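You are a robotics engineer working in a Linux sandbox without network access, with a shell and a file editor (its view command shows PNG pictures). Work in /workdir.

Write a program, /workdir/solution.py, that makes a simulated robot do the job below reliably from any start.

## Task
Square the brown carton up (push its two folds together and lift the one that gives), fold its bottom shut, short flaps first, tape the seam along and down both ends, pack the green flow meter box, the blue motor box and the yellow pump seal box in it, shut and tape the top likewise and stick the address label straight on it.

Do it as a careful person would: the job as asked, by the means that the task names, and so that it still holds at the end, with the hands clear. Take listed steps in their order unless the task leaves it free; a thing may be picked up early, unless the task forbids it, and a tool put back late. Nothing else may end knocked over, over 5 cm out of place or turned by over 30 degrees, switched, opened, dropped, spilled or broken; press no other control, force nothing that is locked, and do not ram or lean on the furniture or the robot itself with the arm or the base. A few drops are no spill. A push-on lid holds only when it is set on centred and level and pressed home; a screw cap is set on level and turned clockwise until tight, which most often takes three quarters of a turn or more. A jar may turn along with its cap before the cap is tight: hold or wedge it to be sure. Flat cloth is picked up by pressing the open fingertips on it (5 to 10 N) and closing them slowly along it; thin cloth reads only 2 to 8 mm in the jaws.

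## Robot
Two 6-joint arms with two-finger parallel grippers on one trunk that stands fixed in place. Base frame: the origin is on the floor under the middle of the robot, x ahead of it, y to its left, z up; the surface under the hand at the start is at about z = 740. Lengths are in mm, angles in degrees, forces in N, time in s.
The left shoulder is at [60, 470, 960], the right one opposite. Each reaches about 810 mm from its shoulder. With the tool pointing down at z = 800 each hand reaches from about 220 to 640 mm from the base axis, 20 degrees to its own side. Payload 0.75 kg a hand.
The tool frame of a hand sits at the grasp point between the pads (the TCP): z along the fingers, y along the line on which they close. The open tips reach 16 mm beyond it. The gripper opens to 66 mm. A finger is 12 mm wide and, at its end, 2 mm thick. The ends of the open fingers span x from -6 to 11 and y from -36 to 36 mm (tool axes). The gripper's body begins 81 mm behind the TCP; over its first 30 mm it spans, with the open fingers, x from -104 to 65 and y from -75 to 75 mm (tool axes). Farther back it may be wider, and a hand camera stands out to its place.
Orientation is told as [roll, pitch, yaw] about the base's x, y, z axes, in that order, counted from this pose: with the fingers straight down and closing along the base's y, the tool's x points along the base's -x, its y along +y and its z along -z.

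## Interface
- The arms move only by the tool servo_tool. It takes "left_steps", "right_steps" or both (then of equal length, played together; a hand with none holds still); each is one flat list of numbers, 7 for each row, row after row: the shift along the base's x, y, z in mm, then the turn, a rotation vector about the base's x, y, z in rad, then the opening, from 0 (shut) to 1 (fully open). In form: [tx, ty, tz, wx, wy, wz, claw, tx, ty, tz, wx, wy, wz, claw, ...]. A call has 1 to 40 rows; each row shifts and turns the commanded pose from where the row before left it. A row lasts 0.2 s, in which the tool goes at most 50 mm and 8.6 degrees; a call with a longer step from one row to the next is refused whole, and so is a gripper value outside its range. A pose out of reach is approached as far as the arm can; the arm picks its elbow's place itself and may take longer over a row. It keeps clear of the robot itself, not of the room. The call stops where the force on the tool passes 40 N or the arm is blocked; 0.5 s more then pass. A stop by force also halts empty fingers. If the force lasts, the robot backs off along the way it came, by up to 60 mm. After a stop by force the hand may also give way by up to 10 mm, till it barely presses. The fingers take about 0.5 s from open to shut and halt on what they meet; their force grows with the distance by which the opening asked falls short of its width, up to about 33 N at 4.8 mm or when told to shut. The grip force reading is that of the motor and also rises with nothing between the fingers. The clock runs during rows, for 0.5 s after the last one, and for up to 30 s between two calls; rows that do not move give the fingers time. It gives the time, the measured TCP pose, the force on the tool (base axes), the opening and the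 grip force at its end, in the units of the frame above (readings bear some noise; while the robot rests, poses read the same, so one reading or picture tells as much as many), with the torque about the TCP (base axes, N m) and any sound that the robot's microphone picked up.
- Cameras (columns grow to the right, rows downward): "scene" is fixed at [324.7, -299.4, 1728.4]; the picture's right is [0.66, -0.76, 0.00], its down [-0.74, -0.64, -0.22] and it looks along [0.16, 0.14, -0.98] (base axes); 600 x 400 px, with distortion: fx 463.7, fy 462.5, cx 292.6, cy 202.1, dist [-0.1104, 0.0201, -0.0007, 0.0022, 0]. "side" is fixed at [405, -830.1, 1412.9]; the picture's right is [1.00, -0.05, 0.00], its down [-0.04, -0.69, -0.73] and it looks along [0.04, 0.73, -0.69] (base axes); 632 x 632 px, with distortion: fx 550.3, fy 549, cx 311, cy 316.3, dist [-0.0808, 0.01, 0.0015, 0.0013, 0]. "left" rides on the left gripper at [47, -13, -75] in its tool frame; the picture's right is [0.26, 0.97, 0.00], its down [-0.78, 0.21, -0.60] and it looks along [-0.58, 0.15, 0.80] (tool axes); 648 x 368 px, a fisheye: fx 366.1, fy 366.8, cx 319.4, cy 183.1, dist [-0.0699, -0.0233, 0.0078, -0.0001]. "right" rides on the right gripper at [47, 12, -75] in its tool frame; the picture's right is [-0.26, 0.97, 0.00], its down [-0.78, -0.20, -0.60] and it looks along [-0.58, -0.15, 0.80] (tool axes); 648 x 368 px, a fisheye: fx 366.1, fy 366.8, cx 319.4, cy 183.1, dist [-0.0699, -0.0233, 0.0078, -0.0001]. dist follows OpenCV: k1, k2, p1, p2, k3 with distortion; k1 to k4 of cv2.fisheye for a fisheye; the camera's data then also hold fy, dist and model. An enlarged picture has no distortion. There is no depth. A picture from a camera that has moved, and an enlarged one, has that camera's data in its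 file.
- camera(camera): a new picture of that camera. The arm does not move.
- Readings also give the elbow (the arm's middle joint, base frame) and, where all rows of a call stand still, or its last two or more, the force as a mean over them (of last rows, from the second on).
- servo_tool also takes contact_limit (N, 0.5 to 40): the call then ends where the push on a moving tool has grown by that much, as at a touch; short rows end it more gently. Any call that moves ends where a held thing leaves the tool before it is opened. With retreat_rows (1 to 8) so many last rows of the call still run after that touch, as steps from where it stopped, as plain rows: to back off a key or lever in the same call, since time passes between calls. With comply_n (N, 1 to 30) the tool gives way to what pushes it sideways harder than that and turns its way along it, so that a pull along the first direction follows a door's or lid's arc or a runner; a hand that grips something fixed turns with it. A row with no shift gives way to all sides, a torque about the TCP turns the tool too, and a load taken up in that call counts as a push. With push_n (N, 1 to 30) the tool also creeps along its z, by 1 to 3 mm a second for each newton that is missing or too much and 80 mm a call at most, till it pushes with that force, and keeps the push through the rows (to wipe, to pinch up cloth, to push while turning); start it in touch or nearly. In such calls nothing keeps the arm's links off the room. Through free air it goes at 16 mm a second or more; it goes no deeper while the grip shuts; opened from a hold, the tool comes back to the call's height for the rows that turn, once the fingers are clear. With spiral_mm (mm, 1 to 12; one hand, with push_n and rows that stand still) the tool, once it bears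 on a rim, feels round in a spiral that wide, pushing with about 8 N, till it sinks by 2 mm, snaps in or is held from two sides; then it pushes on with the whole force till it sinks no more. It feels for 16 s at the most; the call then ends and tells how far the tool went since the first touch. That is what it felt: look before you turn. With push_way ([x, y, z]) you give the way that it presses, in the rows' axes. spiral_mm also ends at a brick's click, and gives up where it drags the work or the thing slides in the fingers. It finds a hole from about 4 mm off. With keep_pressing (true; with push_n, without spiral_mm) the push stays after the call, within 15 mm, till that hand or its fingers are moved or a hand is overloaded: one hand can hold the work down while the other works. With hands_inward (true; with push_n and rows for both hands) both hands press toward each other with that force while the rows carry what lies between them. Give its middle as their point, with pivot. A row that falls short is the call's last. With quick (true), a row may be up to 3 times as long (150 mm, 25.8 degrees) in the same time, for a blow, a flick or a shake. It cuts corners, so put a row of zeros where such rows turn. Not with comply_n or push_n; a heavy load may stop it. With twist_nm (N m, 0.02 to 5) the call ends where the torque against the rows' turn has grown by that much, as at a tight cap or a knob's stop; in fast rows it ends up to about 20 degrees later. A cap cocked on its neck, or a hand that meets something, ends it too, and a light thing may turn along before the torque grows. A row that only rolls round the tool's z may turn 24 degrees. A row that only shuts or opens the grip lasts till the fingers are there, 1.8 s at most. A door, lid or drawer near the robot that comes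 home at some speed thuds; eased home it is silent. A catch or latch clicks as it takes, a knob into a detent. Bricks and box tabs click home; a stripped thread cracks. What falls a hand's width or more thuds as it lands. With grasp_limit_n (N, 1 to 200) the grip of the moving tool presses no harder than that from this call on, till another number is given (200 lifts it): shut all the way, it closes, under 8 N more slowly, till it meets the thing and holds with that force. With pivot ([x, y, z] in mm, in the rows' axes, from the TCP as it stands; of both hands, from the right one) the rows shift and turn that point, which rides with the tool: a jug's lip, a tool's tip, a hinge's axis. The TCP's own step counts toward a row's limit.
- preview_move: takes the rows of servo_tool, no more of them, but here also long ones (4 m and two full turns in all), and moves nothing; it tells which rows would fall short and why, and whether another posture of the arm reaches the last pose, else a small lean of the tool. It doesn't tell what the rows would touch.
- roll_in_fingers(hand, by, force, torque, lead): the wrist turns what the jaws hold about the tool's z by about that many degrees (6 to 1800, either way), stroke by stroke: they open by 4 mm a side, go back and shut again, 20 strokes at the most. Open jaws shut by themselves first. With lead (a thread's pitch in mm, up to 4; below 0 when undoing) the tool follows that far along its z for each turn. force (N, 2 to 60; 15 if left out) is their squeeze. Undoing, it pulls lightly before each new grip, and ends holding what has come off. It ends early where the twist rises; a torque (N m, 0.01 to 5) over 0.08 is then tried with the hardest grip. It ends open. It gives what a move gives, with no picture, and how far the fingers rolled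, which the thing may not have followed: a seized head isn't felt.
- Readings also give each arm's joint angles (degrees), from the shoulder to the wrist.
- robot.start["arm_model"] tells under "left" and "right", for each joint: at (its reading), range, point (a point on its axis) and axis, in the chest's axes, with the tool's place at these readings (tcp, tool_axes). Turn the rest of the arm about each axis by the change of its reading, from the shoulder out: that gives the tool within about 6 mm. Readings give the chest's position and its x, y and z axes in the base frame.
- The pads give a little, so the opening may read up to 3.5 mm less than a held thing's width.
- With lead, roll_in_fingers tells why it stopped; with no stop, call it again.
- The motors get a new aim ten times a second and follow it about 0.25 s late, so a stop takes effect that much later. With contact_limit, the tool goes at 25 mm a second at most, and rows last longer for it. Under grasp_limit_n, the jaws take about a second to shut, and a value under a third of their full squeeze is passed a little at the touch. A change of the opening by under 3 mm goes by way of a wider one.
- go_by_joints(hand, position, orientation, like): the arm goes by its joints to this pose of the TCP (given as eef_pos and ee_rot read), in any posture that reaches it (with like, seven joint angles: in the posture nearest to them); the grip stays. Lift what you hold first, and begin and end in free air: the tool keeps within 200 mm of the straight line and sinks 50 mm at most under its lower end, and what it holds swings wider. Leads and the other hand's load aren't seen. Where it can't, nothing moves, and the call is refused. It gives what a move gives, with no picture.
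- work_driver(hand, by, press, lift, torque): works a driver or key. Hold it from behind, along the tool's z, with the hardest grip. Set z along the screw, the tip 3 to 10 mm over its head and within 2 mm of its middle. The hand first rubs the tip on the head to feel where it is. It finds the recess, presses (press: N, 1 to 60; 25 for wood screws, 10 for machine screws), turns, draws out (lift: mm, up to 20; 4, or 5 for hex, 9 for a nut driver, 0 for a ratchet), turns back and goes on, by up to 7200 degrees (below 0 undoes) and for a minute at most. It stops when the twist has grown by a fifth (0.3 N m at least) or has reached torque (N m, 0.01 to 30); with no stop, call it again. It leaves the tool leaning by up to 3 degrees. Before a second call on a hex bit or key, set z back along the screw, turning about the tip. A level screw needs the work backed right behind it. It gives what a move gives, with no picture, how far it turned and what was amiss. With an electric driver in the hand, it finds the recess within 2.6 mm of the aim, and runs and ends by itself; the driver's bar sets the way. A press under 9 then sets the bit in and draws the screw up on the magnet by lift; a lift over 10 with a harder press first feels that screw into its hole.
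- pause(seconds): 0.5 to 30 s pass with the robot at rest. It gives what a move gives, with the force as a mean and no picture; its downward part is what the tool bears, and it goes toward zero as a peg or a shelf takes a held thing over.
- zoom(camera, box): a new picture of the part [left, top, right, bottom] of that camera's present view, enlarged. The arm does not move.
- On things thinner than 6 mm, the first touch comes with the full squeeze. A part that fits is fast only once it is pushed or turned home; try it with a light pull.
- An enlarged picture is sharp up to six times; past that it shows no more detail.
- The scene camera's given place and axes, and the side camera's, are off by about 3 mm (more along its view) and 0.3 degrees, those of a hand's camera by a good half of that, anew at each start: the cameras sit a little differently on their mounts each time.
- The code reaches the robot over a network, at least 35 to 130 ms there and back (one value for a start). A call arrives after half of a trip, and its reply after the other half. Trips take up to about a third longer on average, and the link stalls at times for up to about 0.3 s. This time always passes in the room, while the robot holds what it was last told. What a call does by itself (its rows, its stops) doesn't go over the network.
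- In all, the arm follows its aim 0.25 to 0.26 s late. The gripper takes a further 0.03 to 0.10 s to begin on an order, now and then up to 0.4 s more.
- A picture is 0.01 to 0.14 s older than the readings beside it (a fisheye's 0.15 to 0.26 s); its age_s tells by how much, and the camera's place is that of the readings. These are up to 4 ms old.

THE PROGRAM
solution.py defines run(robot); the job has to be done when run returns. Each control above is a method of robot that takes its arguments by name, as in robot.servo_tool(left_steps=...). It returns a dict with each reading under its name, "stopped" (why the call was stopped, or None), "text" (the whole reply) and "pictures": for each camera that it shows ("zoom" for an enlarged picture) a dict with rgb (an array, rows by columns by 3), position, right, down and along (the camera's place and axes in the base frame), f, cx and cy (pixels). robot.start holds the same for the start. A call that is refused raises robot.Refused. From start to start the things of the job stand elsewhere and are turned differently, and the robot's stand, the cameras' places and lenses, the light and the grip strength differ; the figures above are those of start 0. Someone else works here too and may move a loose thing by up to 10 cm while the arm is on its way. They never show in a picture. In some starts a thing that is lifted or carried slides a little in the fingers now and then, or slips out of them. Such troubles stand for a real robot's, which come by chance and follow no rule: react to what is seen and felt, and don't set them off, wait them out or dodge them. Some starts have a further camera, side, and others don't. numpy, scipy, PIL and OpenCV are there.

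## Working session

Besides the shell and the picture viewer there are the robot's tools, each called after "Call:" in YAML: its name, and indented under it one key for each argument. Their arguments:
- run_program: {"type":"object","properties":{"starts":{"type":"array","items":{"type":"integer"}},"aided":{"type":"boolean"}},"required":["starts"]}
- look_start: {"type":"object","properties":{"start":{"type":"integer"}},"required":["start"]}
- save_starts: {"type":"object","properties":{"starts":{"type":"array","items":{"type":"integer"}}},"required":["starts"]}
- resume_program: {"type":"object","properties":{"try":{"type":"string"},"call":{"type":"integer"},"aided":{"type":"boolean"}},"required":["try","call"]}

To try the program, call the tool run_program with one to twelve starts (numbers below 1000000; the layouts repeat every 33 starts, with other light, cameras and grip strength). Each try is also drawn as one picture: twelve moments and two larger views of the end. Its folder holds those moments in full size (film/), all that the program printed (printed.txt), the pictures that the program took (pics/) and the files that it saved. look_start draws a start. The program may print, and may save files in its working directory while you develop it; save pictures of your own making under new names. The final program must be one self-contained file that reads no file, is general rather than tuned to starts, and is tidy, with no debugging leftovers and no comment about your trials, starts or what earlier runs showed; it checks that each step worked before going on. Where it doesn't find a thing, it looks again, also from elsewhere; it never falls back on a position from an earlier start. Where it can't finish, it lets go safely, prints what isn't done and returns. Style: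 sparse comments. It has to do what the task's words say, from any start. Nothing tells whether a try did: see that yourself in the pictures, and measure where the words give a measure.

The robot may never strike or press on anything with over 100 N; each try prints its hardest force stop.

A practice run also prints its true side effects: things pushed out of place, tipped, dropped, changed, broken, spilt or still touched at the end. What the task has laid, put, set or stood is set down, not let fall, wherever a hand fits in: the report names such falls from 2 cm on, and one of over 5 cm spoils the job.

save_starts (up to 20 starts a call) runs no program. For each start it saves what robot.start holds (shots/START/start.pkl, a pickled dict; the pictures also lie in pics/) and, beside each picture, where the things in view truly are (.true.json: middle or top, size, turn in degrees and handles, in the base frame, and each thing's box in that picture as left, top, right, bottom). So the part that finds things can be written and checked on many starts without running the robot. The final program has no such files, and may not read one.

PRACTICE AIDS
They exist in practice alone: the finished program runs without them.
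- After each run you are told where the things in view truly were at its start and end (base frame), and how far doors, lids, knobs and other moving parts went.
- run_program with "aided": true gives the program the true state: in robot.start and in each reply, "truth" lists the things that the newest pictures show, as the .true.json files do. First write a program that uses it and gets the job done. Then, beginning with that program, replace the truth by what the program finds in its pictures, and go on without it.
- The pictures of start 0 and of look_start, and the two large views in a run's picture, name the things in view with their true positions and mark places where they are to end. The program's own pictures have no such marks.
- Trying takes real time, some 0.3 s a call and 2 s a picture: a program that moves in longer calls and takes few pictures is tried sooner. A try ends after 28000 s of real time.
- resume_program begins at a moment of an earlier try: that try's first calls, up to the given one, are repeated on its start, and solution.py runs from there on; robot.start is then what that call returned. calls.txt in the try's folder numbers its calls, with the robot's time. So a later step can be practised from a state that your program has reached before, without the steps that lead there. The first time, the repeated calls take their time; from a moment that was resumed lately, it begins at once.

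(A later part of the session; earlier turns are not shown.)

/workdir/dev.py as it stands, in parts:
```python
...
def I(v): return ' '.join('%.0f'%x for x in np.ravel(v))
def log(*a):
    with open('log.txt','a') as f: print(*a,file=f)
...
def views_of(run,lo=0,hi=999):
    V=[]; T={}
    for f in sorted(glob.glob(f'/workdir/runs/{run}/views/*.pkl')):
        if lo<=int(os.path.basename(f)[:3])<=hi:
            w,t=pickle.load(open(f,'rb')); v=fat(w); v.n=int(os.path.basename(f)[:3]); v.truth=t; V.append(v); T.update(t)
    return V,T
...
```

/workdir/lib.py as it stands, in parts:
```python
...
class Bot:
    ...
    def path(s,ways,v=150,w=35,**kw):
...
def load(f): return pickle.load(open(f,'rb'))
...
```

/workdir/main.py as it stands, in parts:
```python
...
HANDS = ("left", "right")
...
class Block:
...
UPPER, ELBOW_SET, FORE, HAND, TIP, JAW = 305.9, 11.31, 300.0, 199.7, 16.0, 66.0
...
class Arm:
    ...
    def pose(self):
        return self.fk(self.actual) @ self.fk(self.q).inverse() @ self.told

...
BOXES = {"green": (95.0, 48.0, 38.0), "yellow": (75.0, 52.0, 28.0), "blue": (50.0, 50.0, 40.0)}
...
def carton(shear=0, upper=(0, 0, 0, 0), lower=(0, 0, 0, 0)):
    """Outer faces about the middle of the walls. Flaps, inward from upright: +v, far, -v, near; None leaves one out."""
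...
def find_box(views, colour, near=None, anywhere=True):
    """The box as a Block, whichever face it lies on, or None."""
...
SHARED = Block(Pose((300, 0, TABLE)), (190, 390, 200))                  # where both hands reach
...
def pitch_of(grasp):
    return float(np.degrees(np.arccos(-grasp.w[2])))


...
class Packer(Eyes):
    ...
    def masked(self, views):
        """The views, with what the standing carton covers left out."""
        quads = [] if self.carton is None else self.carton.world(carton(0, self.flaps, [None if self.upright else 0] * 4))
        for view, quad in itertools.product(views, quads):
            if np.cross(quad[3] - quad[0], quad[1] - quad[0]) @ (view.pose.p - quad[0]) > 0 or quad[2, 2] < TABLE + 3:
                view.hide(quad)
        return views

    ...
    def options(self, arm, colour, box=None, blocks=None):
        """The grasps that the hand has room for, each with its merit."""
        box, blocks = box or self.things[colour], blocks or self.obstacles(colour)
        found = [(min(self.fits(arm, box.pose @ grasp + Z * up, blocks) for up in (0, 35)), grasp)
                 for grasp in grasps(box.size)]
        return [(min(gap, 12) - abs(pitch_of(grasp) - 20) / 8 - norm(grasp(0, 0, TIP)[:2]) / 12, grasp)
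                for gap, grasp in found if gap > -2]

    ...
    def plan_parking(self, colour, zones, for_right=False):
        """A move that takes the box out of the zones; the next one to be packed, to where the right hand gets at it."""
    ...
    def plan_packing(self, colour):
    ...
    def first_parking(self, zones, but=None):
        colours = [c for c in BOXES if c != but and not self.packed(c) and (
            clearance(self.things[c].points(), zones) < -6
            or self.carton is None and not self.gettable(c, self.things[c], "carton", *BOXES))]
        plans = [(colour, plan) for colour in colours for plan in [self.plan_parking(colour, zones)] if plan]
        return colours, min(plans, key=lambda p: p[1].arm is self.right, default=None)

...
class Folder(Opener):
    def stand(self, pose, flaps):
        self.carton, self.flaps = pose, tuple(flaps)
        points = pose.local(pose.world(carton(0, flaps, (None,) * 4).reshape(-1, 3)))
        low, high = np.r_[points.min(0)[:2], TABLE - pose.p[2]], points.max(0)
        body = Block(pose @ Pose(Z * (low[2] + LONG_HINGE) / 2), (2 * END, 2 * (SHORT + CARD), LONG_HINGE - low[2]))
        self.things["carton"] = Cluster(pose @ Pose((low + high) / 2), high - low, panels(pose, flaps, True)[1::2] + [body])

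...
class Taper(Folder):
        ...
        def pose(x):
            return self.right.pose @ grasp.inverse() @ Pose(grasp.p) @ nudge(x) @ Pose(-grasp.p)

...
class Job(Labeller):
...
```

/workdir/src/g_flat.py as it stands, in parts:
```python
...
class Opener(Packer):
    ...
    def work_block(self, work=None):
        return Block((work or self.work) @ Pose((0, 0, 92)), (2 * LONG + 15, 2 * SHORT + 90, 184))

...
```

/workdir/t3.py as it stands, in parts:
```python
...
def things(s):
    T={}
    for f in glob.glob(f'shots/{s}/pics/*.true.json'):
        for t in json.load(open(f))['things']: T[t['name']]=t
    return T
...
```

View /workdir/runs/079_start4/film.png

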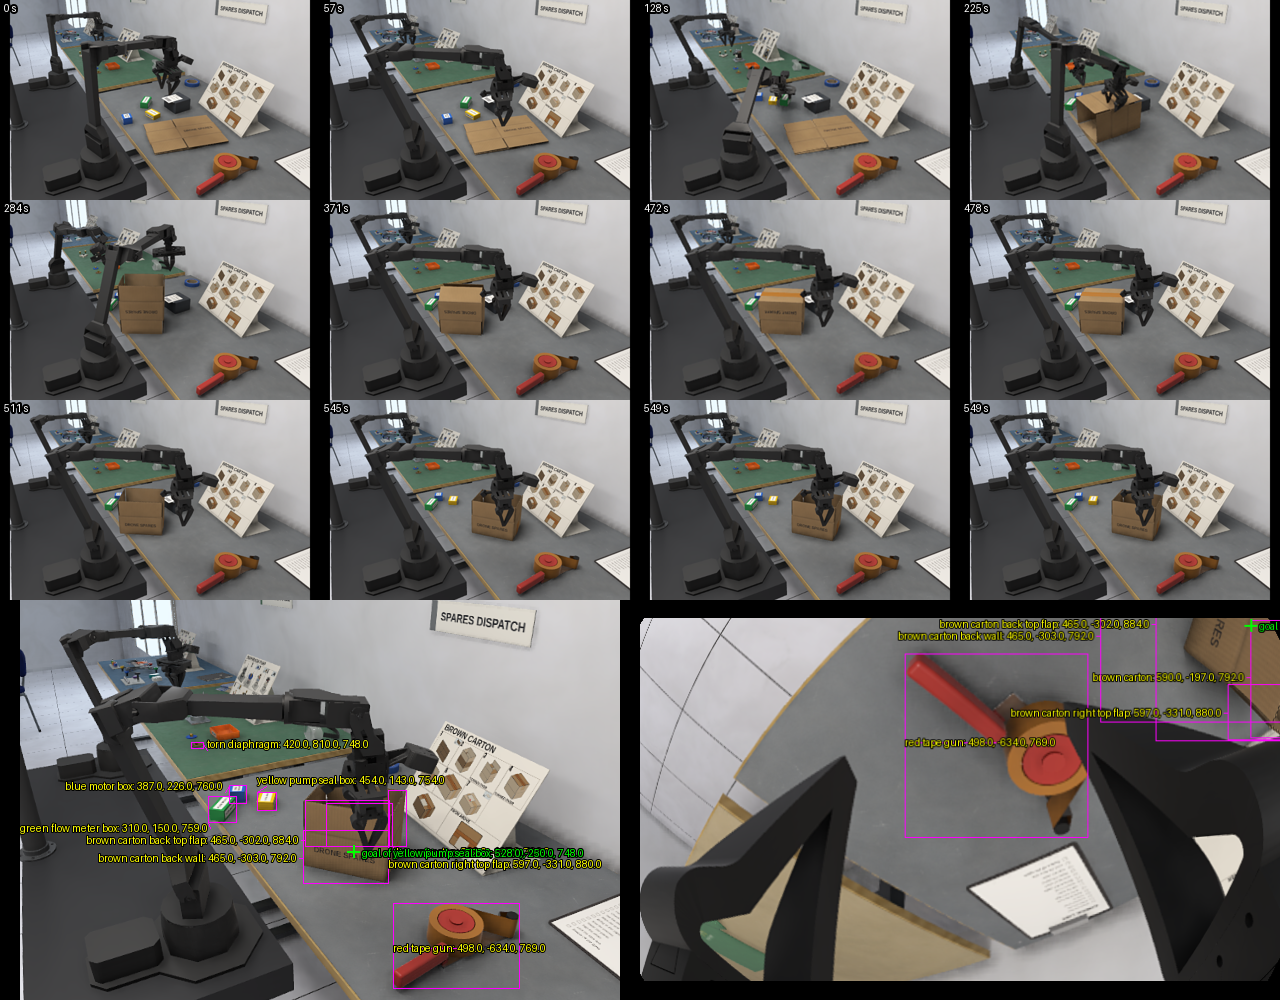

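```bash
cd /workdir; for s in 1 11; do echo == $s; awk '/MARK shut1/{f=1} f{print} /TROUBLE/{if(f&&c++>=0)exit}' runs/079_start$s/log.txt | cut -c1-170 | grep -E 'take_gun|put_gun|slide|stuck|taped|TROUB|roll:|return' | sed 's/| c .*t90//' | head -34; done
```

```text
== 1
#276 404s take_gun:1751 R 391 -616 854 e -0 0 -3 r0 w66 f2  lw=89 
#280 406s take_gun:1758 R 386 -616 814 e -0 -1 2 r0 w66 f4  
#281 406s take_gun:1759 R 386 -616 804 e -1 2 -1 r1 w66 f5  
#282 407s take_gun:1759 R 386 -616 804 e 1 0 -0 r0 w66 f2  
#283 408s take_gun:1760 R 386 -616 764 e 1 -3 1 r0 w66 f6  
#284 410s take_gun:1761 R 386 -616 764 e 2 -4 1 r1 w22 f2  
#285 412s take_gun:1765 R 386 -616 854 e 1 -2 -0 r1 w22 f12  lw=89 
#298 437s roll:1803 R 507 -184 1101 e -3 6 -4 r4 w23 f12 F -3 2 0  G 121 9 -15 12 -0 est 105 4 -6 7 -0  heard: rip, rip
#300 443s roll:1803 R 430 -136 1115 e 0 -3 8 r2 w22 f13 F -1 1 -6  G 45 7 10 14 -1 est 45 1 20 15 -1  heard: rip, rip
#304 458s roll:1803 R 249 -21 1093 e -3 1 -1 r3 w23 f10 F -1 1 -6  G -85 -1 11 44 -1 est -104 1 8 38 -1 
#306 465s roll:1803 R 196 12 995 e 3 -3 2 r3 w23 f7 F 4 -2 -1  G -122 -3 -72 50 2 est -111 -2 -51 57 1  heard: rip
  stuck False
#312 476s return_gun:1859 L 318 590 1044 e -4 -6 5 r0 w20 f8  G -162 3 77 24 -0 est -147 0 92 31 -0 
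#314 489s put_gun:1786 R 392 -615 822 e -1 1 2 r1 w22 f3  lw=90 
#315 490s put_gun:1787 R 392 -615 787 e 2 -0 2 r0 w22 f5  
#316 491s put_gun:1788 R 392 -615 762 e -3 -1 2 r1 w22 f40 F 0 0 -5  
#318 494s put_gun:1791 R 392 -615 852 e -4 -2 -3 r1 w66 f6  lw=90 
#319 500s return_gun:1861 R 318 -590 1044 e 0 1 0 r1 w66 f5  
#326 510s take_gun:1751 R 398 -615 854 e 1 0 -2 r0 w66 f4  lw=90 
#330 511s take_gun:1758 R 393 -615 814 e -2 0 0 r0 w66 f4  lw=90 
#331 512s take_gun:1759 R 393 -615 804 e 1 -1 1 r0 w66 f7  
#332 513s take_gun:1760 R 393 -615 764 e 2 -1 -1 r0 w66 f8  
#333 515s take_gun:1761 R 393 -615 764 e 2 -1 -2 r0 w22 f2  
#334 517s take_gun:1765 R 393 -615 854 e 2 -2 1 r0 w22 f11  lw=90 
#348 543s roll:1803 R 511 -181 1098 e -3 3 -5 r4 w23 f11 F -3 2 0  ft=-4 G 121 13 -17 12 0 est 105 1 -7 7 0  heard: rip, rip
#350 549s roll:1803 R 434 -133 1113 e -1 -4 9 r2 w22 f13 F -1 1 -6  ft=-4 G 47 13 10 15 -1 est 44 1 20 14 -2  heard: rip, rip
#354 564s roll:1803 R 254 -20 1091 e -1 -0 2 r3 w23 f8 F -1 1 -6  G -82 6 11 43 -1 est -103 1 10 37 -1  heard: rip
#356 570s roll:1803 R 201 13 993 e 2 -3 2 r3 w24 f8 F 4 -2 -1  G -121 -4 -72 49 3 est -113 -3 -51 57 2  heard: rip
  stuck False
#362 582s return_gun:1859 L 318 590 1044 e -4 -2 1 r0 w20 f8  G -149 5 78 27 0 est -146 -1 92 30 -0 
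#364 594s put_gun:1786 R 402 -614 818 e -4 0 2 r0 w22 f3  lw=90 
#365 595s put_gun:1787 R 402 -614 783 e 3 -0 0 r0 w22 f5  lw=90 
#366 597s put_gun:1788 R 402 -614 758 e 2 -1 9 r1 w22 f5 F 0 0 -5  STOP stopped in row 4 (right hand): the force on the tool passed its limit at 
TROUBLE Trouble('the arm stopped in row 4 (right hand): the force on the tool passed its limit at 49 N (the readings are from after the stop)') tape:1846 return_gun:1860 
== 11
#217 314s take_gun:1751 R 428 -568 854 e -1 -2 -4 r1 w66 f4  bb=51 lb=88 lw=90 
#221 315s take_gun:1758 R 425 -569 814 e -0 -2 2 r1 w66 f5  bb=51 lb=88 lw=90 
#222 316s take_gun:1759 R 425 -569 804 e -2 1 -1 r0 w66 f8  bb=51 lb=88 lw=90 
#223 317s take_gun:1760 R 425 -569 764 e 2 1 1 r0 w66 f7  bb=51 lb=88 lw=90 
#224 319s take_gun:1761 R 425 -569 764 e 3 1 -0 r0 w22 f5  bb=51 lb=88 lw=90 
#225 321s take_gun:1765 R 425 -569 854 e 3 4 0 r1 w22 f12  bb=51 lb=88 lw=90 
#238 346s roll:1803 R 510 -186 1106 e -2 0 3 r4 w22 f10 F -3 2 0  G 120 3 -3 10 -1 est 110 1 0 7 -0  heard: rip, rip
#240 352s roll:1803 R 431 -139 1120 e -4 -3 1 r1 w22 f13 F -1 1 -6  G 45 -2 10 15 -0 est 39 -5 13 14 0  heard: rip, rip
#244 367s roll:1803 R 245 -30 1097 e -5 -0 1 r4 w22 f10 F -1 1 -6  G -98 -1 10 39 -1 est -108 -2 9 37 -1  heard: rip
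#246 374s roll:1803 R 190 2 998 e -1 -4 5 r4 w22 f7 F 4 -2 -1  G -120 -4 -54 55 2 est -113 -4 -46 58 2  heard: rip, rip
  stuck True
#252 386s return_gun:1859 L 318 590 1044 e -4 -5 1 r1 w20 f8  G -158 4 90 27 0 est -147 0 95 31 -0 
TROUBLE Trouble('the right hand cannot reach [ 427. -569.  823.]') tape:1846 return_gun:1860 put_gun:1786 send:824
```

```bash
cd /workdir; cat src/f_boxes.py
```

```text
# ---------------------------------------------------------------- the small boxes

SLOTS = {"green": (48, 41), "blue": (-34, 41), "yellow": (38, -41)}     # in the carton, along and across its seam
FLOOR = 4 - SHORT_HINGE
SHARED = Block(Pose((300, 0, TABLE)), (190, 390, 200))                  # where both hands reach
Carry = namedtuple("Carry", "arm grasp place opening")


def grasps(size):
    """Tool poses, in a box's own frame, that hold it by two sides near its top."""
    for yaw, (along, across) in zip((0, 90, 180, 270), (size[:2], size[1::-1]) * 2):
        for pitch, back in itertools.product((6, 14, 22, 30, 38, 46), np.arange(0, along / 2 - 15, 13)):
            if across < JAW - 10:
                yield tips(vec(-back * cos(yaw), -back * sin(yaw), size[2] / 2 - 17), down(yaw, pitch)).pose


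def pitch_of(grasp):
    return float(np.degrees(np.arccos(-grasp.w[2])))


def girth(box, grasp):
    return float(np.abs(grasp.v) @ box.size)


class Packer(Eyes):
    @property
    def upright(self):
        return self.carton.p[2] < TABLE + 2 * LONG_HINGE

    def masked(self, views):
        """The views, with what the standing carton covers left out."""
        quads = [] if self.carton is None else self.carton.world(carton(0, self.flaps, [None if self.upright else 0] * 4))
        for view, quad in itertools.product(views, quads):
            if np.cross(quad[3] - quad[0], quad[1] - quad[0]) @ (view.pose.p - quad[0]) > 0 or quad[2, 2] < TABLE + 3:
                view.hide(quad)
        return views

    def see_box(self, colour, views):
        near = self.things.pop(colour, None)
        where = near.pose.p if near else vec(420, 100, TABLE)

        def finder(some):
            return find_box(self.masked(some), colour, near)

        try:
            near = finder(views) or self.search(finder, where, "the %s box" % colour)
        finally:
            self.things.update({colour: near} if near else {})
        return near

    def options(self, arm, colour, box=None, blocks=None):
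        """The grasps that the hand has room for, each with its merit."""
        box, blocks = box or self.things[colour], blocks or self.obstacles(colour)
        found = [(min(self.fits(arm, box.pose @ grasp + Z * up, blocks) for up in (0, 35)), grasp)
                 for grasp in grasps(box.size)]
        return [(min(gap, 12) - abs(pitch_of(grasp) - 20) / 8 - norm(grasp(0, 0, TIP)[:2]) / 12, grasp)
                for gap, grasp in found if gap > -2]

    def gettable(self, colour, box, *without):
        """Whether the left hand gets at the box there once the carton stands."""
        blocks = self.obstacles(colour, *without) + [self.work_block()]
        return any(merit > 2 for merit, _ in self.options(self.left, colour, box, blocks))

    def pressing(self, arm, points, width, name):
        """Aims that keep the fingertips on a thing as they go through these points, as far as the hand gets."""
        best = []
        for tilt, swing in ((8, 0), (16, 0), (24, 0), (32, 0), (32, 25), (42, 30), (42, -30), (42, 0), (52, 35), (52, -35)):
            aims = []
            for point in points:
                aim = tips(point, down(heading(point - arm.shoulder) + swing * arm.side, tilt), width)
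                if min(self.fits(arm, aim.pose + Z * up, self.obstacles(name), width) for up in (0, 40)) < 5:
                    break
                aims.append(aim)
            best = max(best, aims, key=len)
        return best

    def slide(self, ways, force):
        """Presses the fingertips on a thing and takes it along their ways."""
        def aims(i, up=0, press=0):
            return {hand: Aim(way[i].pose + Z * up, way[i].width, -Z * press) for hand, way in ways.items()}

        self.glide(**aims(0, 15), within=3)
        self.move(**series([aims(0), aims(0, 0, force)]), speed=60)
        pulls = {hand: [Aim(b.pose, b.width, force * (0.4 * shift / max(norm(shift), 3) - Z))
                        for a, b in zip(way, way[1:]) for shift in [b.pose.p - a.pose.p]] for hand, way in ways.items()}
        self.move(**pulls, speed=60, rate=20)
        self.move(**aims(-1, 0, force * 0.8))
        self.glide(**series([aims(-1, 3), aims(-1, 50)]))

    def pull(self, colour):
        """Slides a box that no hand can grip to where one can. False if there is no such way."""
        box, blocks = self.things[colour], self.obstacles(colour)
        need = min(8, clearance(box.points(), blocks) - 1)
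        for length, way in itertools.product((60, 90, 120, 40), (180, 160, 200, 140, 220, 120, 240, 90, 270)):
            path = [Block(box.pose + turn(Z, way) @ X * d, box.size) for d in np.linspace(0, length, 5)]
            if min(clearance(b.points(), blocks) for b in path) < need or path[-1].pose.p[0] < EDGE + 50:
                continue
            if all(any(self.options(arm, colour, b) for arm in self.both) for b in path[-2:]):
                for arm in self.both:
                    aims = self.pressing(arm, [b.pose(0, 0, b.size[2] / 2 + 3) for b in path], 0, colour)
                    if len(aims) == len(path):
                        self.send(arm, Aim(aims[0].pose + Z * 40, 0))
                        if norm(self.see_box(colour, self.look()).pose.p - box.pose.p) < 8:
                            self.slide({arm.hand: aims}, 5)
                            self.things[colour] = path[-1]
                        self.rest(arm)
                        return True
        return False

    def plan_parking(self, colour, zones, for_right=False):
        """A move that takes the box out of the zones; the next one to be packed, to where the right hand gets at it."""
        box, blocks = self.things[colour], self.obstacles(colour)
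        ways = sorted(((score, arm, grasp) for arm in self.both for score, grasp in self.options(arm, colour)),
                      key=lambda way: -way[0])
        handy = [grasp for grasp in grasps(box.size) if 20 < pitch_of(grasp) < 32 and norm(grasp(0, 0, TIP)[:2]) < 1]
        later, first = blocks + [self.work_block()], colour == next(c for c in SLOTS if not self.packed(c))
        spots = []
        for x, y in itertools.product(np.arange(EDGE + 30, 540, 18), np.arange(-100, 335, 18)):
            for twist in (0, -20, 20):
                place = level(x, y, box.pose.p[2], heading(vec(x, y, 0) - self.right.shoulder) + twist)
                points = Block(place, box.size).points()
                if clearance(points, blocks[2:]) > (14 if for_right else 28):
                    cost = norm(place.p - box.pose.p) + abs(twist) + 4000 * (clearance(points, zones) < 0)
                    if first:
                        room = max(self.fits(self.right, place @ grasp, later) for grasp in handy)
                        cost += 1000 if room < 12 else 8 * max(0, 25 - room)
                    spots.append((cost + 500 * (not first and SHARED.gap(points) < 0), place))
        for cost, spot in sorted(spots, key=lambda s: s[0]):
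            if for_right and cost >= 1000:
                break
            for (_, arm, grasp), twist in itertools.product(ways, (0, 180, 90, 270) if box.size[0] < JAW else (0, 180)):
                place = spot @ level(0, 0, 0, twist)
                if min(self.fits(arm, place @ grasp + Z * up, blocks) for up in (0, 50)) > 8:
                    parked = Block(place, box.size)
                    if (for_right or self.gettable(colour, parked) if cost < 4000
                            else arm is self.right and self.options(self.left, colour, parked)):
                        return Carry(arm, grasp, place, JAW)
                    break
        return None

    def free_slot(self, colour):
        """The box's own place in the carton, or the freest one if another box has come to lie there."""
        others = [self.things[c] for c in BOXES if c != colour and self.packed(c)]

        def room(slot):
            there = Block(self.carton @ Pose((*slot, FLOOR + 20)), self.things[colour].size)
            return min([0] + [other.gap(there.points()) + 6 for other in others])

        u, v = SLOTS[colour]
        return max([(u * a * k, v * b) for k in (1, 1.25) for a in (1, -1) for b in (1, -1)], key=room)

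    def plan_packing(self, colour):
        box, (u, v) = self.things[colour], self.free_slot(colour)
        blocks = self.obstacles(colour, "carton")[2:] + panels(self.carton, self.flaps)
        best = (-1e3, None)
        for score, grasp in self.options(self.right, colour):
            opening, facing = girth(box, grasp) + 9, heading(grasp.w * np.sign(u))
            for du, dv, roll, lean in itertools.product((-6, 0, 6), (-5, 0, 5), (14, 20), (22, 26, 30)):
                dip = (pitch_of(grasp) - lean) * np.sign(u)
                if abs(dip) > 13:
                    continue
                R = turn(X, roll * np.sign(v)) @ turn(Y, dip) @ turn(Z, -facing)
                place = self.carton @ Pose((u + du, v + dv, FLOOR + np.abs(R[2]) @ box.size / 2), R)
                gap = min(self.fits(self.right, place @ grasp + Z * up, blocks, opening) for up in (0, 30))
                gap = min(gap, clearance(Block(place, box.size).points(), blocks), 9)
                merit = gap + score / 3 - abs(dip) / 6 + dv * np.sign(v) / 4
                if gap > -4 and merit > best[0]:
                    best = (merit, Carry(self.right, grasp, place, opening))
        return best[1]

    def pick(self, colour, arm, grasp):
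        """Takes the box up. False if it was not where it had been seen, or did not come."""
        box = self.things[colour]
        pose = box.pose @ grasp
        back = -unit(pose.w * (1, 1, 0)) * (40 + 1.5 * pitch_of(grasp))
        hovers = [pose + Z * up + back * k for up in (65, 100, 150) for k in (1, 0.5, 0)]
        hover = max(hovers, key=lambda p: min(self.fits(arm, p, self.obstacles()), 18))
        self.send(arm, Aim(hover, JAW))
        views = self.look(arm)
        now = self.see_box(colour, views)
        if (now.size != box.size).any() or norm(now.pose.p - box.pose.p) > 12 or abs(now.pose.yaw - box.pose.yaw) % 345 > 10:
            return False
        now = self.things[colour] = find_box(views[-1:], colour, now, False) or now
        pose = now.pose @ grasp
        self.fly(arm, [Aim(Pose((*pose.p[:2], hover.p[2]), pose.R)), Aim(pose + Z * 30)], within=2.5)
        self.go(arm, Aim(pose), speed=70)
        if abs(self.grip(arm, 0) + 1.5 - girth(box, grasp)) > 5:
            self.grip(arm, JAW)
            self.fly(arm, Aim(pose + Z * 60))
            return False
        self.origin = self.things.pop(colour).pose
        arm.take_up(grasp.local(Block(Pose(NONE), box.size).points()))
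        self.held[arm] = colour, Block(grasp.inverse(), box.size)
        self.fly(arm, Aim(pose + Z * 35), speed=80)
        return True

    def put(self, arm, place, opening, height=35):
        colour, box = self.held[arm]
        pose = place @ box.pose.inverse()
        self.send(arm, Aim(pose + Z * height))
        self.fly(arm, Aim(pose + Z * min(height, 70)), within=2.5)
        self.go(arm, [Aim(pose + Z * 10), Aim(pose, None, -Z * 2)], speed=70)
        self.release(arm, opening)
        self.things[colour] = Block(level(*place.p[:2], box.size[2] / 2 + TABLE + 7 * (height > 50), place.yaw), box.size)
        self.fly(arm, [Aim(pose + Z * 30), Aim(pose + Z * max(height - 20, 60))], speed=100)

    def release(self, arm, opening):
        self.grip(arm, opening)
        self.held.pop(arm, None)
        arm.take_up()

    def carry(self, colour, plan, height=35):
        arm = plan.arm
        try:
            if self.pick(colour, arm, plan.grasp):
                self.put(arm, plan.place, plan.opening, height)
        except Slipped:
            self.release(arm, plan.opening)
            self.fly(arm, Aim(arm.lean(Pose((*arm.pose.p[:2], max(arm.pose.p[2], TABLE + height + 60)), arm.pose.R))))
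            self.see_box(colour, self.look())
        self.rest(arm)

    def first_parking(self, zones, but=None):
        colours = [c for c in BOXES if c != but and not self.packed(c) and (
            clearance(self.things[c].points(), zones) < -6
            or self.carton is None and not self.gettable(c, self.things[c], "carton", *BOXES))]
        plans = [(colour, plan) for colour in colours for plan in [self.plan_parking(colour, zones)] if plan]
        return colours, min(plans, key=lambda p: p[1].arm is self.right, default=None)

    def clear_space(self, zones):
        for _ in range(12):
            views = self.look()
            for colour in BOXES:
                self.see_box(colour, views)
            in_the_way, move = self.first_parking(zones)
            if not in_the_way:
                return
            stuck = [c for c in in_the_way if not any(self.options(arm, c) for arm in self.both)]
            if not move and any(map(self.pull, stuck)):
                continue
            move = move or self.first_parking(zones + [SHARED])[1]
            if not move:
                break
            self.carry(*move)
        raise Trouble("the boxes stay in the way")

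    def packed(self, colour):
        if self.carton is None:
            return False
        inside = np.abs(self.carton.local(self.things[colour].pose.p))
        return inside[0] < LONG and inside[1] < SHORT

    def pack(self, colour):
        for _ in range(8):
            self.see_box(colour, self.look())
            if self.packed(colour):
                return
            plan = self.plan_packing(colour)
            if plan:
                self.carry(colour, plan, 190)
            else:
                plan = self.plan_parking(colour, [self.work_block()], for_right=True)
                around = [self.work_block(), SHARED, Block(self.things[colour].pose, (220, 220, 100))]
                move = (colour, plan) if plan else self.first_parking(around, colour)[1]
                if not move:
                    if self.pull(colour):
                        continue
                    break
                self.carry(*move)
        raise Trouble("the %s box does not get into the carton" % colour)
```

```bash
cd /workdir; cat src/e_eyes.py; for s in 17; do echo == $s; awk '/MARK flip/{f=1} f{print} /TROUBLE/{if(f&&c++>=0)exit}' runs/079_start$s/log.txt | cut -c1-150 | grep -E 'pick|put|carry|TROUB|pull' | sed 's/| c .*t90//' | head -30; done
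```

```text
# ---------------------------------------------------------------- looking and finding the way

class Eyes(Arms):
    def __init__(self, robot):
        super().__init__(robot)
        self.mounts = {name: np.zeros(6) for name in robot.start["pictures"]}
        self.greys = {}
        self.things = {}

    def placed(self, view, mount, error=None):
        if view.name not in HANDS:
            return view.told @ nudge(mount)
        arm = getattr(self, view.name)
        return arm.fk(view.q + arm.bias(view.levers, error)) @ view.lens @ nudge(mount)

    def view(self, name):
        view = View(name, self.robot.camera(camera=name)["pictures"][name], self.greys.get(name))
        for arm in self.both:
            if arm.hand == name:
                view.q, view.levers, view.lens = arm.q, arm.levers(arm.q), arm.fk(arm.q).inverse() @ view.told
        view.pose = self.placed(view, self.mounts[name])
        for arm in self.both:
            tool, joints, _ = arm.chain(arm.actual)
            for part in fingers(arm.width) + BODY * (name != arm.hand):
                view.hide(tool.world(part))
            for ends in (joints[1:3], joints[2:4]) * (name != arm.hand):
                view.hide(np.vstack([cuboid((66, 66, 66), end).reshape(-1, 3) for end in ends]))
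        return view

    def look(self, *arms):
        return [self.view(name) for name in [*sorted(set(self.mounts) - set(HANDS)), *(arm.hand for arm in arms)]]

    @staticmethod
    def steepest(views):
        return [max(views, key=lambda view: unit(view.pose.p - (430, -200, TABLE))[2])]

    def obstacles(self, *without):
        return [PLATFORM, BACK] + [block for name, block in self.things.items() if name not in without]

    def room(self, arm, route, blocks):
        """The least gap that the hand keeps on its way through these joint angles."""
        cloud, gap = arm.cloud(), 1e3
        for q0, q1 in zip(route, route[1:]):
            for q in np.linspace(q0, q1, int(np.abs(q1 - q0).max() / 4) + 2)[1:]:
                gap = min(gap, clearance(arm.fk(q).world(cloud), blocks))
        return gap

    @staticmethod
    def fits(arm, pose, blocks, width=JAW, bend=1):
        """The gap that the hand has at this pose; far below zero where the arm does not reach."""
        q = arm.ik(pose, bend)
        if q is None or arm.stretch(pose) > REACH - 8 or abs(q[4]) < 15 or arm.slack(q) < 3:
            return -1e3
        return clearance(pose.world(arm.cloud(width)), blocks)

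    def route(self, arm, goal, *without):
        """Joint angles that lead to the goal, over the things and clear of the other hand."""
        start, other = arm.joints, self.right if arm is self.left else self.left
        blocks = self.obstacles(*without) + [TABLE_TOP, Block(other.pose @ Pose((-28, 0, -110)), (190, 160, 250))]
        need = min(20, *(clearance(arm.fk(q).world(arm.cloud()), blocks) - 4 for q in (start, goal)))
        ups = [[arm.ik(arm.lean(arm.fk(q) + Z * up), np.sign(q[4])) for up in (70, 150, 240)] for q in (start, goal)]
        routes = [[]] + [[q] for pair in zip(*ups) for q in pair] + [list(pair) for pair in zip(*ups)]
        routes += [[a, REST * (1, 1, 1, 1, np.sign(goal[4]), 1), b] for a, b in zip(*ups)]
        best = None
        for via in (r for r in routes if all(q is not None for q in r)):
            gap = self.room(arm, [start] + via + [goal], blocks)
            if gap >= need:
                return via + [goal]
            best = max(best or (gap, via), (gap, via), key=lambda r: r[0])
        if best[0] < min(need, 0):
            raise Trouble("the %s hand has no free way to %s" % (arm.hand, arm.fk(goal).p.round()))
        return best[1] + [goal]

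    def travel(self, left=None, right=None, without=(), **options):
        routes = {}
        for arm, aim in zip(self.both, (left, right)):
            if aim:
                goal = arm.ik(arm.lean(aim.pose, REACH), np.sign(arm.joints[4]))
                if goal is None:
                    raise Trouble("the %s hand cannot reach %s" % (arm.hand, aim.pose.p.round()))
                routes[arm] = self.route(arm, goal, *without)
                arm.opening = arm.opening if aim.width is None else aim.width
        self.sweep(routes, **options)

    def send(self, arm, aim, *without, **options):
        self.travel(**{arm.hand: aim}, without=without, **options)

    def rest(self, *arms):
        routes = {arm: self.route(arm, REST) for arm in arms or self.both if np.abs(arm.joints - REST).max() > 4}
        if routes:
            self.sweep(routes)

    def outlooks(self, arm, target, count):
        """Postures on the arm's own side, as unlike as can be, in which its camera faces the target."""
        found = []
        for x, y, z, roll in itertools.product((230, 330, 430, 530), (100, 220, 340), (980, 1070, 1160),
                                               (-70, -35, 0, 35, 70)):
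            eye = vec(x, -70 - arm.side * y, z)
            along = unit(target - eye)
            pose = Pose(eye, turn(along, roll) @ axes(along, -Z)) @ arm.lens.inverse()
            q, cloud = arm.ik(pose), pose.world(arm.cloud())
            if q is None or q[4] < 20 or np.abs(q[3::2]).max() > 115 or q[1] < -30 or norm(target - eye) > 560:
                continue
            own_side = (-arm.side * (cloud[:, 1] + 70)).min() > 25
            if own_side and cloud[:, 2].min() > self.skyline() + 50 and cloud[:, 0].max() < 640:
                found.append(q)
        chosen = [arm.joints]
        while found and len(chosen) <= count:
            chosen.append(max(found, key=lambda q: min(norm((q - c) * (1.5, 1.5, 1.5, 1, 1, 0.5)) for c in chosen)))
        tour = chosen[:1]
        while len(tour) < len(chosen):
            tour.append(min((q for q in chosen if not any(q is t for t in tour)), key=lambda q: norm(q - tour[-1])))
        return tour[1:]

    def skyline(self):
        return max([TABLE + 95] + [block.pose.p[2] + block.size[2] / 2 for block in self.things.values()])

    def search(self, finder, where, what):
        """What the finder makes of the fixed cameras' pictures, else of the hands' from several places."""
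        views = self.look()
        found = finder(views)
        for arm in sorted(self.both, key=lambda a: norm(a.shoulder - where)) if found is None else ():
            for q in self.outlooks(arm, where, 3):
                self.sweep({arm: self.route(arm, q)})
                found = finder([self.view(arm.hand)] + views)
                if found is not None:
                    break
            self.rest(arm)
            if found is not None:
                return found
            views = self.look()
        found = finder(views) if found is None else found
        if found is None:
            raise Trouble("cannot find " + what)
        return found

    def calibrate(self, views, flat, boxes):
        """Finds the errors of the arms and of the cameras' mounts that make all views of the things agree."""
        spread = {name: [1.5] * 3 + [0.2] * 3 + [2, 1, 1, 3.5, 3, 3.5] + [2] * 4 if name in HANDS
                  else [3, 3, 6, 0.3, 0.3, 0.3] for name in self.mounts}
        ends = np.cumsum([4 + 3 * len(boxes)] + [len(s) for s in spread.values()])
        part = {name: slice(a, b) for name, a, b in zip(spread, ends, ends[1:])}

        def model(x):
            return lying_model(x) + [box_model(colour, box.size, x[4 + 3 * i:])[0]
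                                     for i, (colour, box) in enumerate(boxes.items())]

        def placed(x, view):
            return self.placed(view, *np.split(x[part[view.name]], [6]))

        guess = np.r_[flat, [n for box in boxes.values() for n in (*box.pose.p[:2], box.pose.yaw)]]
        found = fit(views, model, np.r_[guess, np.zeros(ends[-1] - ends[0])],
                    [10, 10, 2, 0.1] + [10, 10, 5] * len(boxes) + sum(spread.values(), []),
                    (60, 45, 34, 24, 16, 10, 6, 5, 4), placed)
        if found.share < 0.75:
            return False
        for name in self.mounts:
            self.mounts[name] = found.x[part[name]][:6]
            self.greys[name] = tuple(np.median([v.grey[i] for v in views if v.name == name], 0) for i in (0, 1))
        for arm in self.both:
            arm.error = found.x[part[arm.hand]][6:]
            arm.anchor()
        return found
== 17
#358 541s pull:1004 L 420 282 837 e -2 0 -3 r1 w0 f4 | C 437 -57 792 y-33 bt=-26 fb=90 ft=-27 lb=90 lw=89 
#367 551s pull:1008 L 318 590 1044 e -1 -2 1 r1 w0 f5 | C 437 -57 792 y-33 bt=-26 
#370 555s pull:1004 L 366 280 837 e -0 -0 -1 r0 w0 f4 | C 437 -57 792 y-33 bt=-26 fb=90 ft=-27 lb=90 lw=89 
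#378 564s pull:1008 L 318 590 1044 e -1 -0 0 r1 w0 f6 | C 437 -57 792 y-33 bt=-26 
#381 568s pull:1004 L 335 330 837 e -1 1 -3 r0 w0 f5 | C 437 -57 792 y-33 bt=-26 fb=90 ft=-27 lb=90 lw=89 
#389 577s pull:1008 L 318 590 1044 e -1 2 -0 r1 w0 f6 | C 437 -57 792 y-33 bt=-26 
#392 582s pull:1004 L 334 334 837 e 0 0 -2 r1 w0 f5 | C 437 -57 792 y-33 bt=-26 fb=90 ft=-27 lb=90 lw=89 
#400 591s pull:1008 L 318 590 1044 e 0 -1 -0 r0 w0 f6 | C 437 -57 792 y-33 bt=-26 
#403 595s pull:1004 L 334 342 837 e -2 4 -2 r1 w0 f6 | C 437 -57 792 y-33 bt=-26 ft=-27 lb=90 lw=89 
#406 598s pull:1008 L 318 590 1044 e -0 -3 2 r1 w0 f6 | C 437 -57 792 y-33 bt=-26 
#409 602s pull:1004 L 334 342 837 e 1 0 -3 r1 w0 f5 | C 437 -57 792 y-33 bt=-26 fb=90 ft=-27 lb=90 lw=89 
#412 605s pull:1008 L 318 590 1044 e -0 0 4 r1 w0 f6 | C 437 -57 792 y-33 bt=-26 
#415 609s pull:1004 L 334 342 837 e -0 1 -4 r1 w0 f6 | C 437 -57 792 y-33 bt=-26 ft=-27 lb=90 lw=89 
#418 612s pull:1008 L 318 590 1044 e -1 -2 3 r1 w0 f7 | C 437 -57 792 y-33 bt=-26 
#421 616s pull:1004 L 334 342 837 e 1 2 -1 r1 w0 f5 | C 437 -57 792 y-33 bt=-26 ft=-27 lb=90 lw=89 
#424 618s pull:1008 L 318 590 1044 e -0 -1 2 r1 w0 f6 | C 437 -57 792 y-33 bt=-26 
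TROUBLE Trouble('the green box does not get into the carton') pack_all:1989 pack:1172
```

```bash
cd /workdir; cat > truthof.py <<'E'
import sys; from dev import *
run,lo,hi=sys.argv[1],int(sys.argv[2]),int(sys.argv[3]); keys=sys.argv[4:]
last={}
for f in sorted(glob.glob(f'/workdir/runs/{run}/views/*.pkl')):
    n=int(os.path.basename(f)[:3])
    if lo<=n<=hi:
        w,t=pickle.load(open(f,'rb'))
        for k in t:
            if any(x in k for x in keys):
                s=f"{I(t[k]['centre'])} y{t[k]['yaw']:.0f} t{t[k]['tilt']}"
                if last.get(k)!=s: print(n,k[:12],s)
                last[k]=s
E
./py truthof.py 079_start17 0 430 green blue yellow; awk '/MARK flip/{f=1} f{print}' runs/079_start17/log.txt | cut -c1-110 | head -24 | grep -v fit;  ./py truthof.py 079_start23 0 560 green blue yellow;  awk '/MARK flip/{f=1} f{print}' runs/079_start23/log.txt | cut -c1-60 | grep -E 'pick|put|carry|TROUB|pull'| awk '{printf "%s %s %s %s %s %s; ", $1,$3,$4,$5,$6,$7}' | cut -c1-1800
```

```text
2 green flow m 545 35 759 y-25 t0
2 blue motor b 398 41 760 y-32 t0
2 yellow pump  352 162 754 y123 t0
71 green flow m 422 280 759 y-116 t0
84 blue motor b 419 54 760 y-21 t0
104 blue motor b 471 62 760 y72 t0
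149 blue motor b 489 61 760 y70 t0
368 green flow m 368 279 759 y-120 t0
379 green flow m 338 330 759 y-120 t0
390 green flow m 337 334 759 y-120 t0
401 green flow m 337 342 759 y-121 t0
MARK flip 339 t 515
#342 522s approach:1553 L 426 -83 978 e -4 -2 -0 r0 w0 f19 | R 366 -176 978 e -0 -0 -4 r1 w0 f4 | c 392 -128 7
#345 523s splay:1672 L 425 -85 923 e 5 3 2 r0 w0 f5 | R 367 -174 923 e -0 -0 1 r0 w0 f5 | c 392 -128 792 y-33 
#346 524s splay:1672 L 425 -85 923 e -0 -1 -2 r1 w0 f19 | c 392 -128 792 y-33 t90 bb=90 fb=90 lw=89 rb=90 
#347 525s splay:1674 L 431 -75 923 e -0 -0 -0 r0 w0 f20 F 1 1 0 | R 361 -184 923 e 1 -0 2 r1 w0 f11 F -1 -1 0 
#348 526s splay:1674 L 440 -60 921 e 1 2 -1 r1 w0 f19 F 2 3 -2 | R 352 -199 921 e -0 -2 1 r0 w0 f12 F -2 -3 -2
#349 527s splay:1674 L 451 -43 914 e 3 5 -4 r1 w0 f16 F 2 3 -3 | R 341 -217 913 e -1 -3 -1 r1 w0 f12 F -2 -3 -
#350 528s splay:1674 L 461 -27 901 e 2 2 -1 r1 w0 f13 F 2 3 -3 | R 331 -232 900 e 1 -0 4 r1 w0 f11 F -2 -3 -3 
#351 529s splay:1674 L 465 -21 892 e 1 2 -0 r1 w0 f8 F 1 2 -3 | R 327 -239 891 e 1 -0 4 r1 w0 f8 F -1 -2 -3 | 
#352 531s splay:1675 L 440 -60 978 e 0 2 -2 r0 w0 f7 | R 352 -200 978 e 0 -1 2 r1 w0 f6 | c 394 -126 792 y-33 
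#353 536s settle:1561 L 318 590 1044 e -2 0 4 r1 w0 f9 | R 318 -590 1044 e -1 0 1 r0 w0 f6 | C 437 -57 792 y-3
#358 541s pull:1004 L 420 282 837 e -2 0 -3 r1 w0 f4 | C 437 -57 792 y-33 bt=-26 fb=90 ft=-27 lb=90 lw=89 
#361 542s slide:984 L 420 282 812 e 3 0 2 r0 w0 f5 | C 437 -57 792 y-33 bt=-26 fb=90 ft=-27 lb=90 lw=89 rb=90 
#362 543s slide:984 L 420 282 812 e 0 1 -0 r0 w0 f5 | C 437 -57 792 y-33 bt=-26 fb=90 ft=-27 lb=90 lw=89 rb=90
#363 544s slide:985 L 420 282 797 e -2 -0 -1 r0 w0 f7 F 0 0 -5 | C 437 -57 792 y-33 bb=90 bt=-26 fb=90 ft=-27 
#364 546s slide:988 L 360 282 797 e -4 1 -2 r1 w0 f10 F -2 0 -5 | C 437 -57 792 y-33 bb=90 bt=-26 fb=90 ft=-27
#365 547s slide:989 L 360 282 797 e -1 1 0 r0 w0 f4 F 0 0 -4 | C 437 -57 792 y-33 bb=90 bt=-26 fb=90 ft=-27 lb
#366 548s slide:990 L 360 282 847 e 1 1 1 r0 w0 f7 | C 437 -57 792 y-33 bt=-26 fb=90 ft=-27 lb=90 lw=89 
#367 551s pull:1008 L 318 590 1044 e -1 -2 1 r1 w0 f5 | C 437 -57 792 y-33 bt=-26 
#370 555s pull:1004 L 366 280 837 e -0 -0 -1 r0 w0 f4 | C 437 -57 792 y-33 bt=-26 fb=90 ft=-27 lb=90 lw=89 
#373 556s slide:984 L 366 280 812 e -1 0 1 r0 w0 f5 | C 437 -57 792 y-33 bb=90 bt=-26 fb=90 ft=-27 lb=90 lw=89
2 green flow m 318 151 759 y-5 t0
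2 blue motor b 423 85 760 y-162 t0
2 yellow pump  320 236 754 y99 t0
70 blue motor b 446 165 760 y149 t0
348 green flow m 319 135 759 y-134 t0
366 green flow m 320 138 759 y-133 t0
383 green flow m 318 136 759 y-134 t0
400 green flow m 319 137 759 y-133 t0
417 green flow m 320 139 759 y-134 t0
435 green flow m 319 136 759 y-134 t0
471 green flow m 318 138 759 y-133 t0
492 green flow m 322 136 759 y-133 t0
509 green flow m 320 135 759 y-133 t0
527 green flow m 319 136 759 y-133 t0
545 green flow m 319 136 759 y-134 t0
#331 pick:1080 L 391 147 841; #335 pick:1087 L 318 152 806; #336 pick:1087 L 318 152 806; #337 pick:1088 L 318 152 776; #338 pick:1089 L 318 152 776; #339 pick:1096 L 318 152 811; #341 put:1102 L 311 130 811; #342 put:1103 L 311 130 811; #343 put:1103 L 311 130 811; #344 put:1104 L 311 130 776; #346 put:1107 L 311 130 836; #347 carry:1123 L 318 590 1044; #350 pick:1080 L 259 80 841; #354 pick:1087 L 308 131 806; #355 pick:1087 L 308 131 806; #356 pick:1088 L 308 131 776; #357 pick:1089 L 308 131 776; #358 pick:1096 L 308 131 811; #359 put:1102 L 311 130 811; #360 put:1103 L 311 130 811; #361 put:1103 L 311 130 811; #362 put:1104 L 311 130 776; #364 put:1107 L 311 130 836; #365 carry:1123 L 318 590 1044; #368 pick:1080 L 262 83 841; #372 pick:1087 L 310 134 806; #373 pick:1087 L 310 134 806; #374 pick:1088 L 310 134 776; #375 pick:1089 L 310 134 776; #376 pick:1096 L 310 134 811; #377 put:1102 L 311 130 811; #378 put:1103 L 311 130 811; #379 put:1104 L 311 130 776; #381 put:1107 L 311 130 836; #382 carry:1123 L 318 590 1044; #385 pick:1080 L 259 81 841; #389 pick:1087 L 308 131 806; #390 pick:1087 L 308 131 806; #391 pick:1088 L 308 131 776; #392 pick:1089 L 308 131 776; #393 pick:1096 L 308 131 811; #394 put:1102 L 311 130 811; #395 put:1103 L 311 130 811; #396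 put:1104 L 311 130 776; #398 put:1107 L 311 130 836; #399 carry:1123 L 318 590 1044; #402 pick:1080 L 260 81 841; #406 pick:1087 L 308 132 806; #407 pick:1087 L 308 132 806; #408 pick:1088 L 308 132 776; #409 pick:1089 L 308 132 776; #410 pick:1096 L 308 132 811; #411 put:1102 L 311 130 811; #412 put:1103 L 311 130 811; #413 put:1104 L 311 130 776; #415 put:1107 L 311 130 836; #416 carry:1123 L 318 590 1044; #419 pick:1080 L 261 85 841; #423 pick:1087 L 310 134 806; #424 pick:1087 L 310 134 806; #425 pick:1087 L 
```

```bash
cd /workdir; cat > st.py <<'E'
from dev import *
def state(run,name):
    n,t=[l.split()[2::2] for l in open(f'/workdir/runs/{run}/log.txt') if l.startswith('MARK '+name)][0]
    for f in sorted(glob.glob('/workdir/st/*.pk2'),key=os.path.getmtime,reverse=True):
        if abs(float(os.path.basename(f).split('_')[0])-float(t))<.6:
            d,k,nm=pickle.load(open(f,'rb'))
            if k==int(n) and nm==name:
                s=Job.__new__(Job); s.__dict__=d; return s
E
cat > t30.py <<'E'
from st import *
for run,fl in (('079_start23',380),('079_start17',355)):
    s=state(run,'flip'); V,T=views_of(run,fl-15,fl+3)
    s.stand(s.carton,(-26,0,-26,0))
    vs=[v for v in V if v.name not in HANDS][-2:]
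    for c in BOXES:
        b=find_box(s.masked(vs),c,s.things[c]); t=[T[k] for k in T if c in k]
        print(c,I(s.things[c].pose.p),b and I([*b.pose.p,b.pose.yaw,*b.size]),t and I([*t[0]['centre'],t[0]['yaw']])); s.things[c]=b or s.things[c]
    print('carton',I([*s.carton.p,s.carton.yaw]), 'label',I([*s.label.p,s.label.yaw]))
    o=s.options(s.right,'green'); print([(round(m,1),round(pitch_of(g)),I(g(0,0,TIP)[:2])) for m,g in o]); print(s.plan_packing('green'))
    p=s.plan_parking('green',[s.work_block()],for_right=True); print(p and (I(p.place.p),p.place.yaw))
    around=[s.work_block(),SHARED,Block(s.things['green'].pose,(220,220,100))]; c,m=s.first_parking(around,'green'); print(c,m and (m[0],I(m[1].place.p)))
    for c in BOXES: print(c,len(s.options(s.left,c)),len(s.options(s.right,c)))
E
./py t30.py; grep -n "def work\|def work_block" -A8 src/g_flat.py | head -40; grep -n "^BOXES\|^EDGE\|^PLATFORM\|^BACK\|^SEAM\|^TABLE" src/*.py
```

```text
green 312 153 759 316 142 764 47 95 38 48 318 136 759 -134
yellow 315 241 754 314 240 754 99 75 52 28 320 236 754 99
blue 441 170 760 441 170 760 150 50 50 40 446 165 760 149
carton 398 -124 794 -29 label 520 139 815 -19
[(11.8, 22, '0 0'), (10.7, 22, '-13 0'), (9.6, 22, '-26 0'), (10.8, 30, '0 0'), (9.7, 30, '-13 0'), (6.6, 30, '-26 0'), (9.8, 38, '0 0'), (8.7, 38, '-13 0'), (-0.9, 38, '-26 0'), (0.2, 46, '0 0'), (-0.9, 46, '-13 0'), (-6.7, 46, '-26 0')]
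Carry(arm=<main.Arm object at 0x7f4a2452b390>, grasp=<main.Pose object at 0x7f4a245575b0>, place=<main.Pose object at 0x7f4a24556dd0>, opening=47.0)
('315 134 764', 47.107837931623564)
['yellow', 'blue'] ('yellow', '387 296 754')
green 36 12
yellow 18 0
blue 11 0
green 422 281 759 422 281 759 64 95 48 38 422 280 759 -116
yellow 354 162 754 354 162 754 123 75 52 28 352 162 754 123
blue 491 62 760 491 62 760 -109 50 50 40 489 61 760 70
carton 395 -129 794 -32 label 493 206 815 -33
[]
None
None
['yellow'] None
green 35 0
yellow 5 0
blue 8 0
84:    def work_block(self, work=None):
85-        return Block((work or self.work) @ Pose((0, 0, 92)), (2 * LONG + 15, 2 * SHORT + 90, 184))
86-
87:    def work_zone(self, work):
88-        return Block(work @ Pose((15, 5, 0)), (330, 260, 300))
89-
90-    def crowding(self, work):
91-        """How badly the standing carton would be placed here."""
92-        blocks, hands = self.fixtures(), squeeze(work + Z * TOP, 184, 2 * PIVOT, gap=25)
93-        gaps = [self.work_zone(work).gap(block.points()) + 14 for block in blocks[2:]]
94-        gaps += [self.fits(arm, hands[arm.hand].pose, blocks, hands[arm.hand].width) for arm in self.both]
95-        return norm(work.p[:2] - (400, -120)) + 5 * sum(max(0, 14 - gap) for gap in gaps)
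src/a_geometry.py:13:TABLE = 740.0
src/d_things.py:8:BOXES = {"green": (95.0, 48.0, 38.0), "yellow": (75.0, 52.0, 28.0), "blue": (50.0, 50.0, 40.0)}
src/d_things.py:11:PLATFORM = Block(Pose((-115, 0, 700)), (600, 1400, 270))
src/d_things.py:12:BACK = Block(Pose((665, 0, TABLE), turn(Y, 20)) @ Pose((50, 0, 140)), (100, 2000, 280))
src/d_things.py:13:EDGE = 285.0                                         # the table begins no farther away than this
src/d_things.py:14:TABLE_TOP = Block(Pose((700, 0, TABLE - 100)), (1000, 3000, 200))
src/g_flat.py:6:SEAM = -30                       # the seam's heading while the carton is worked on
```

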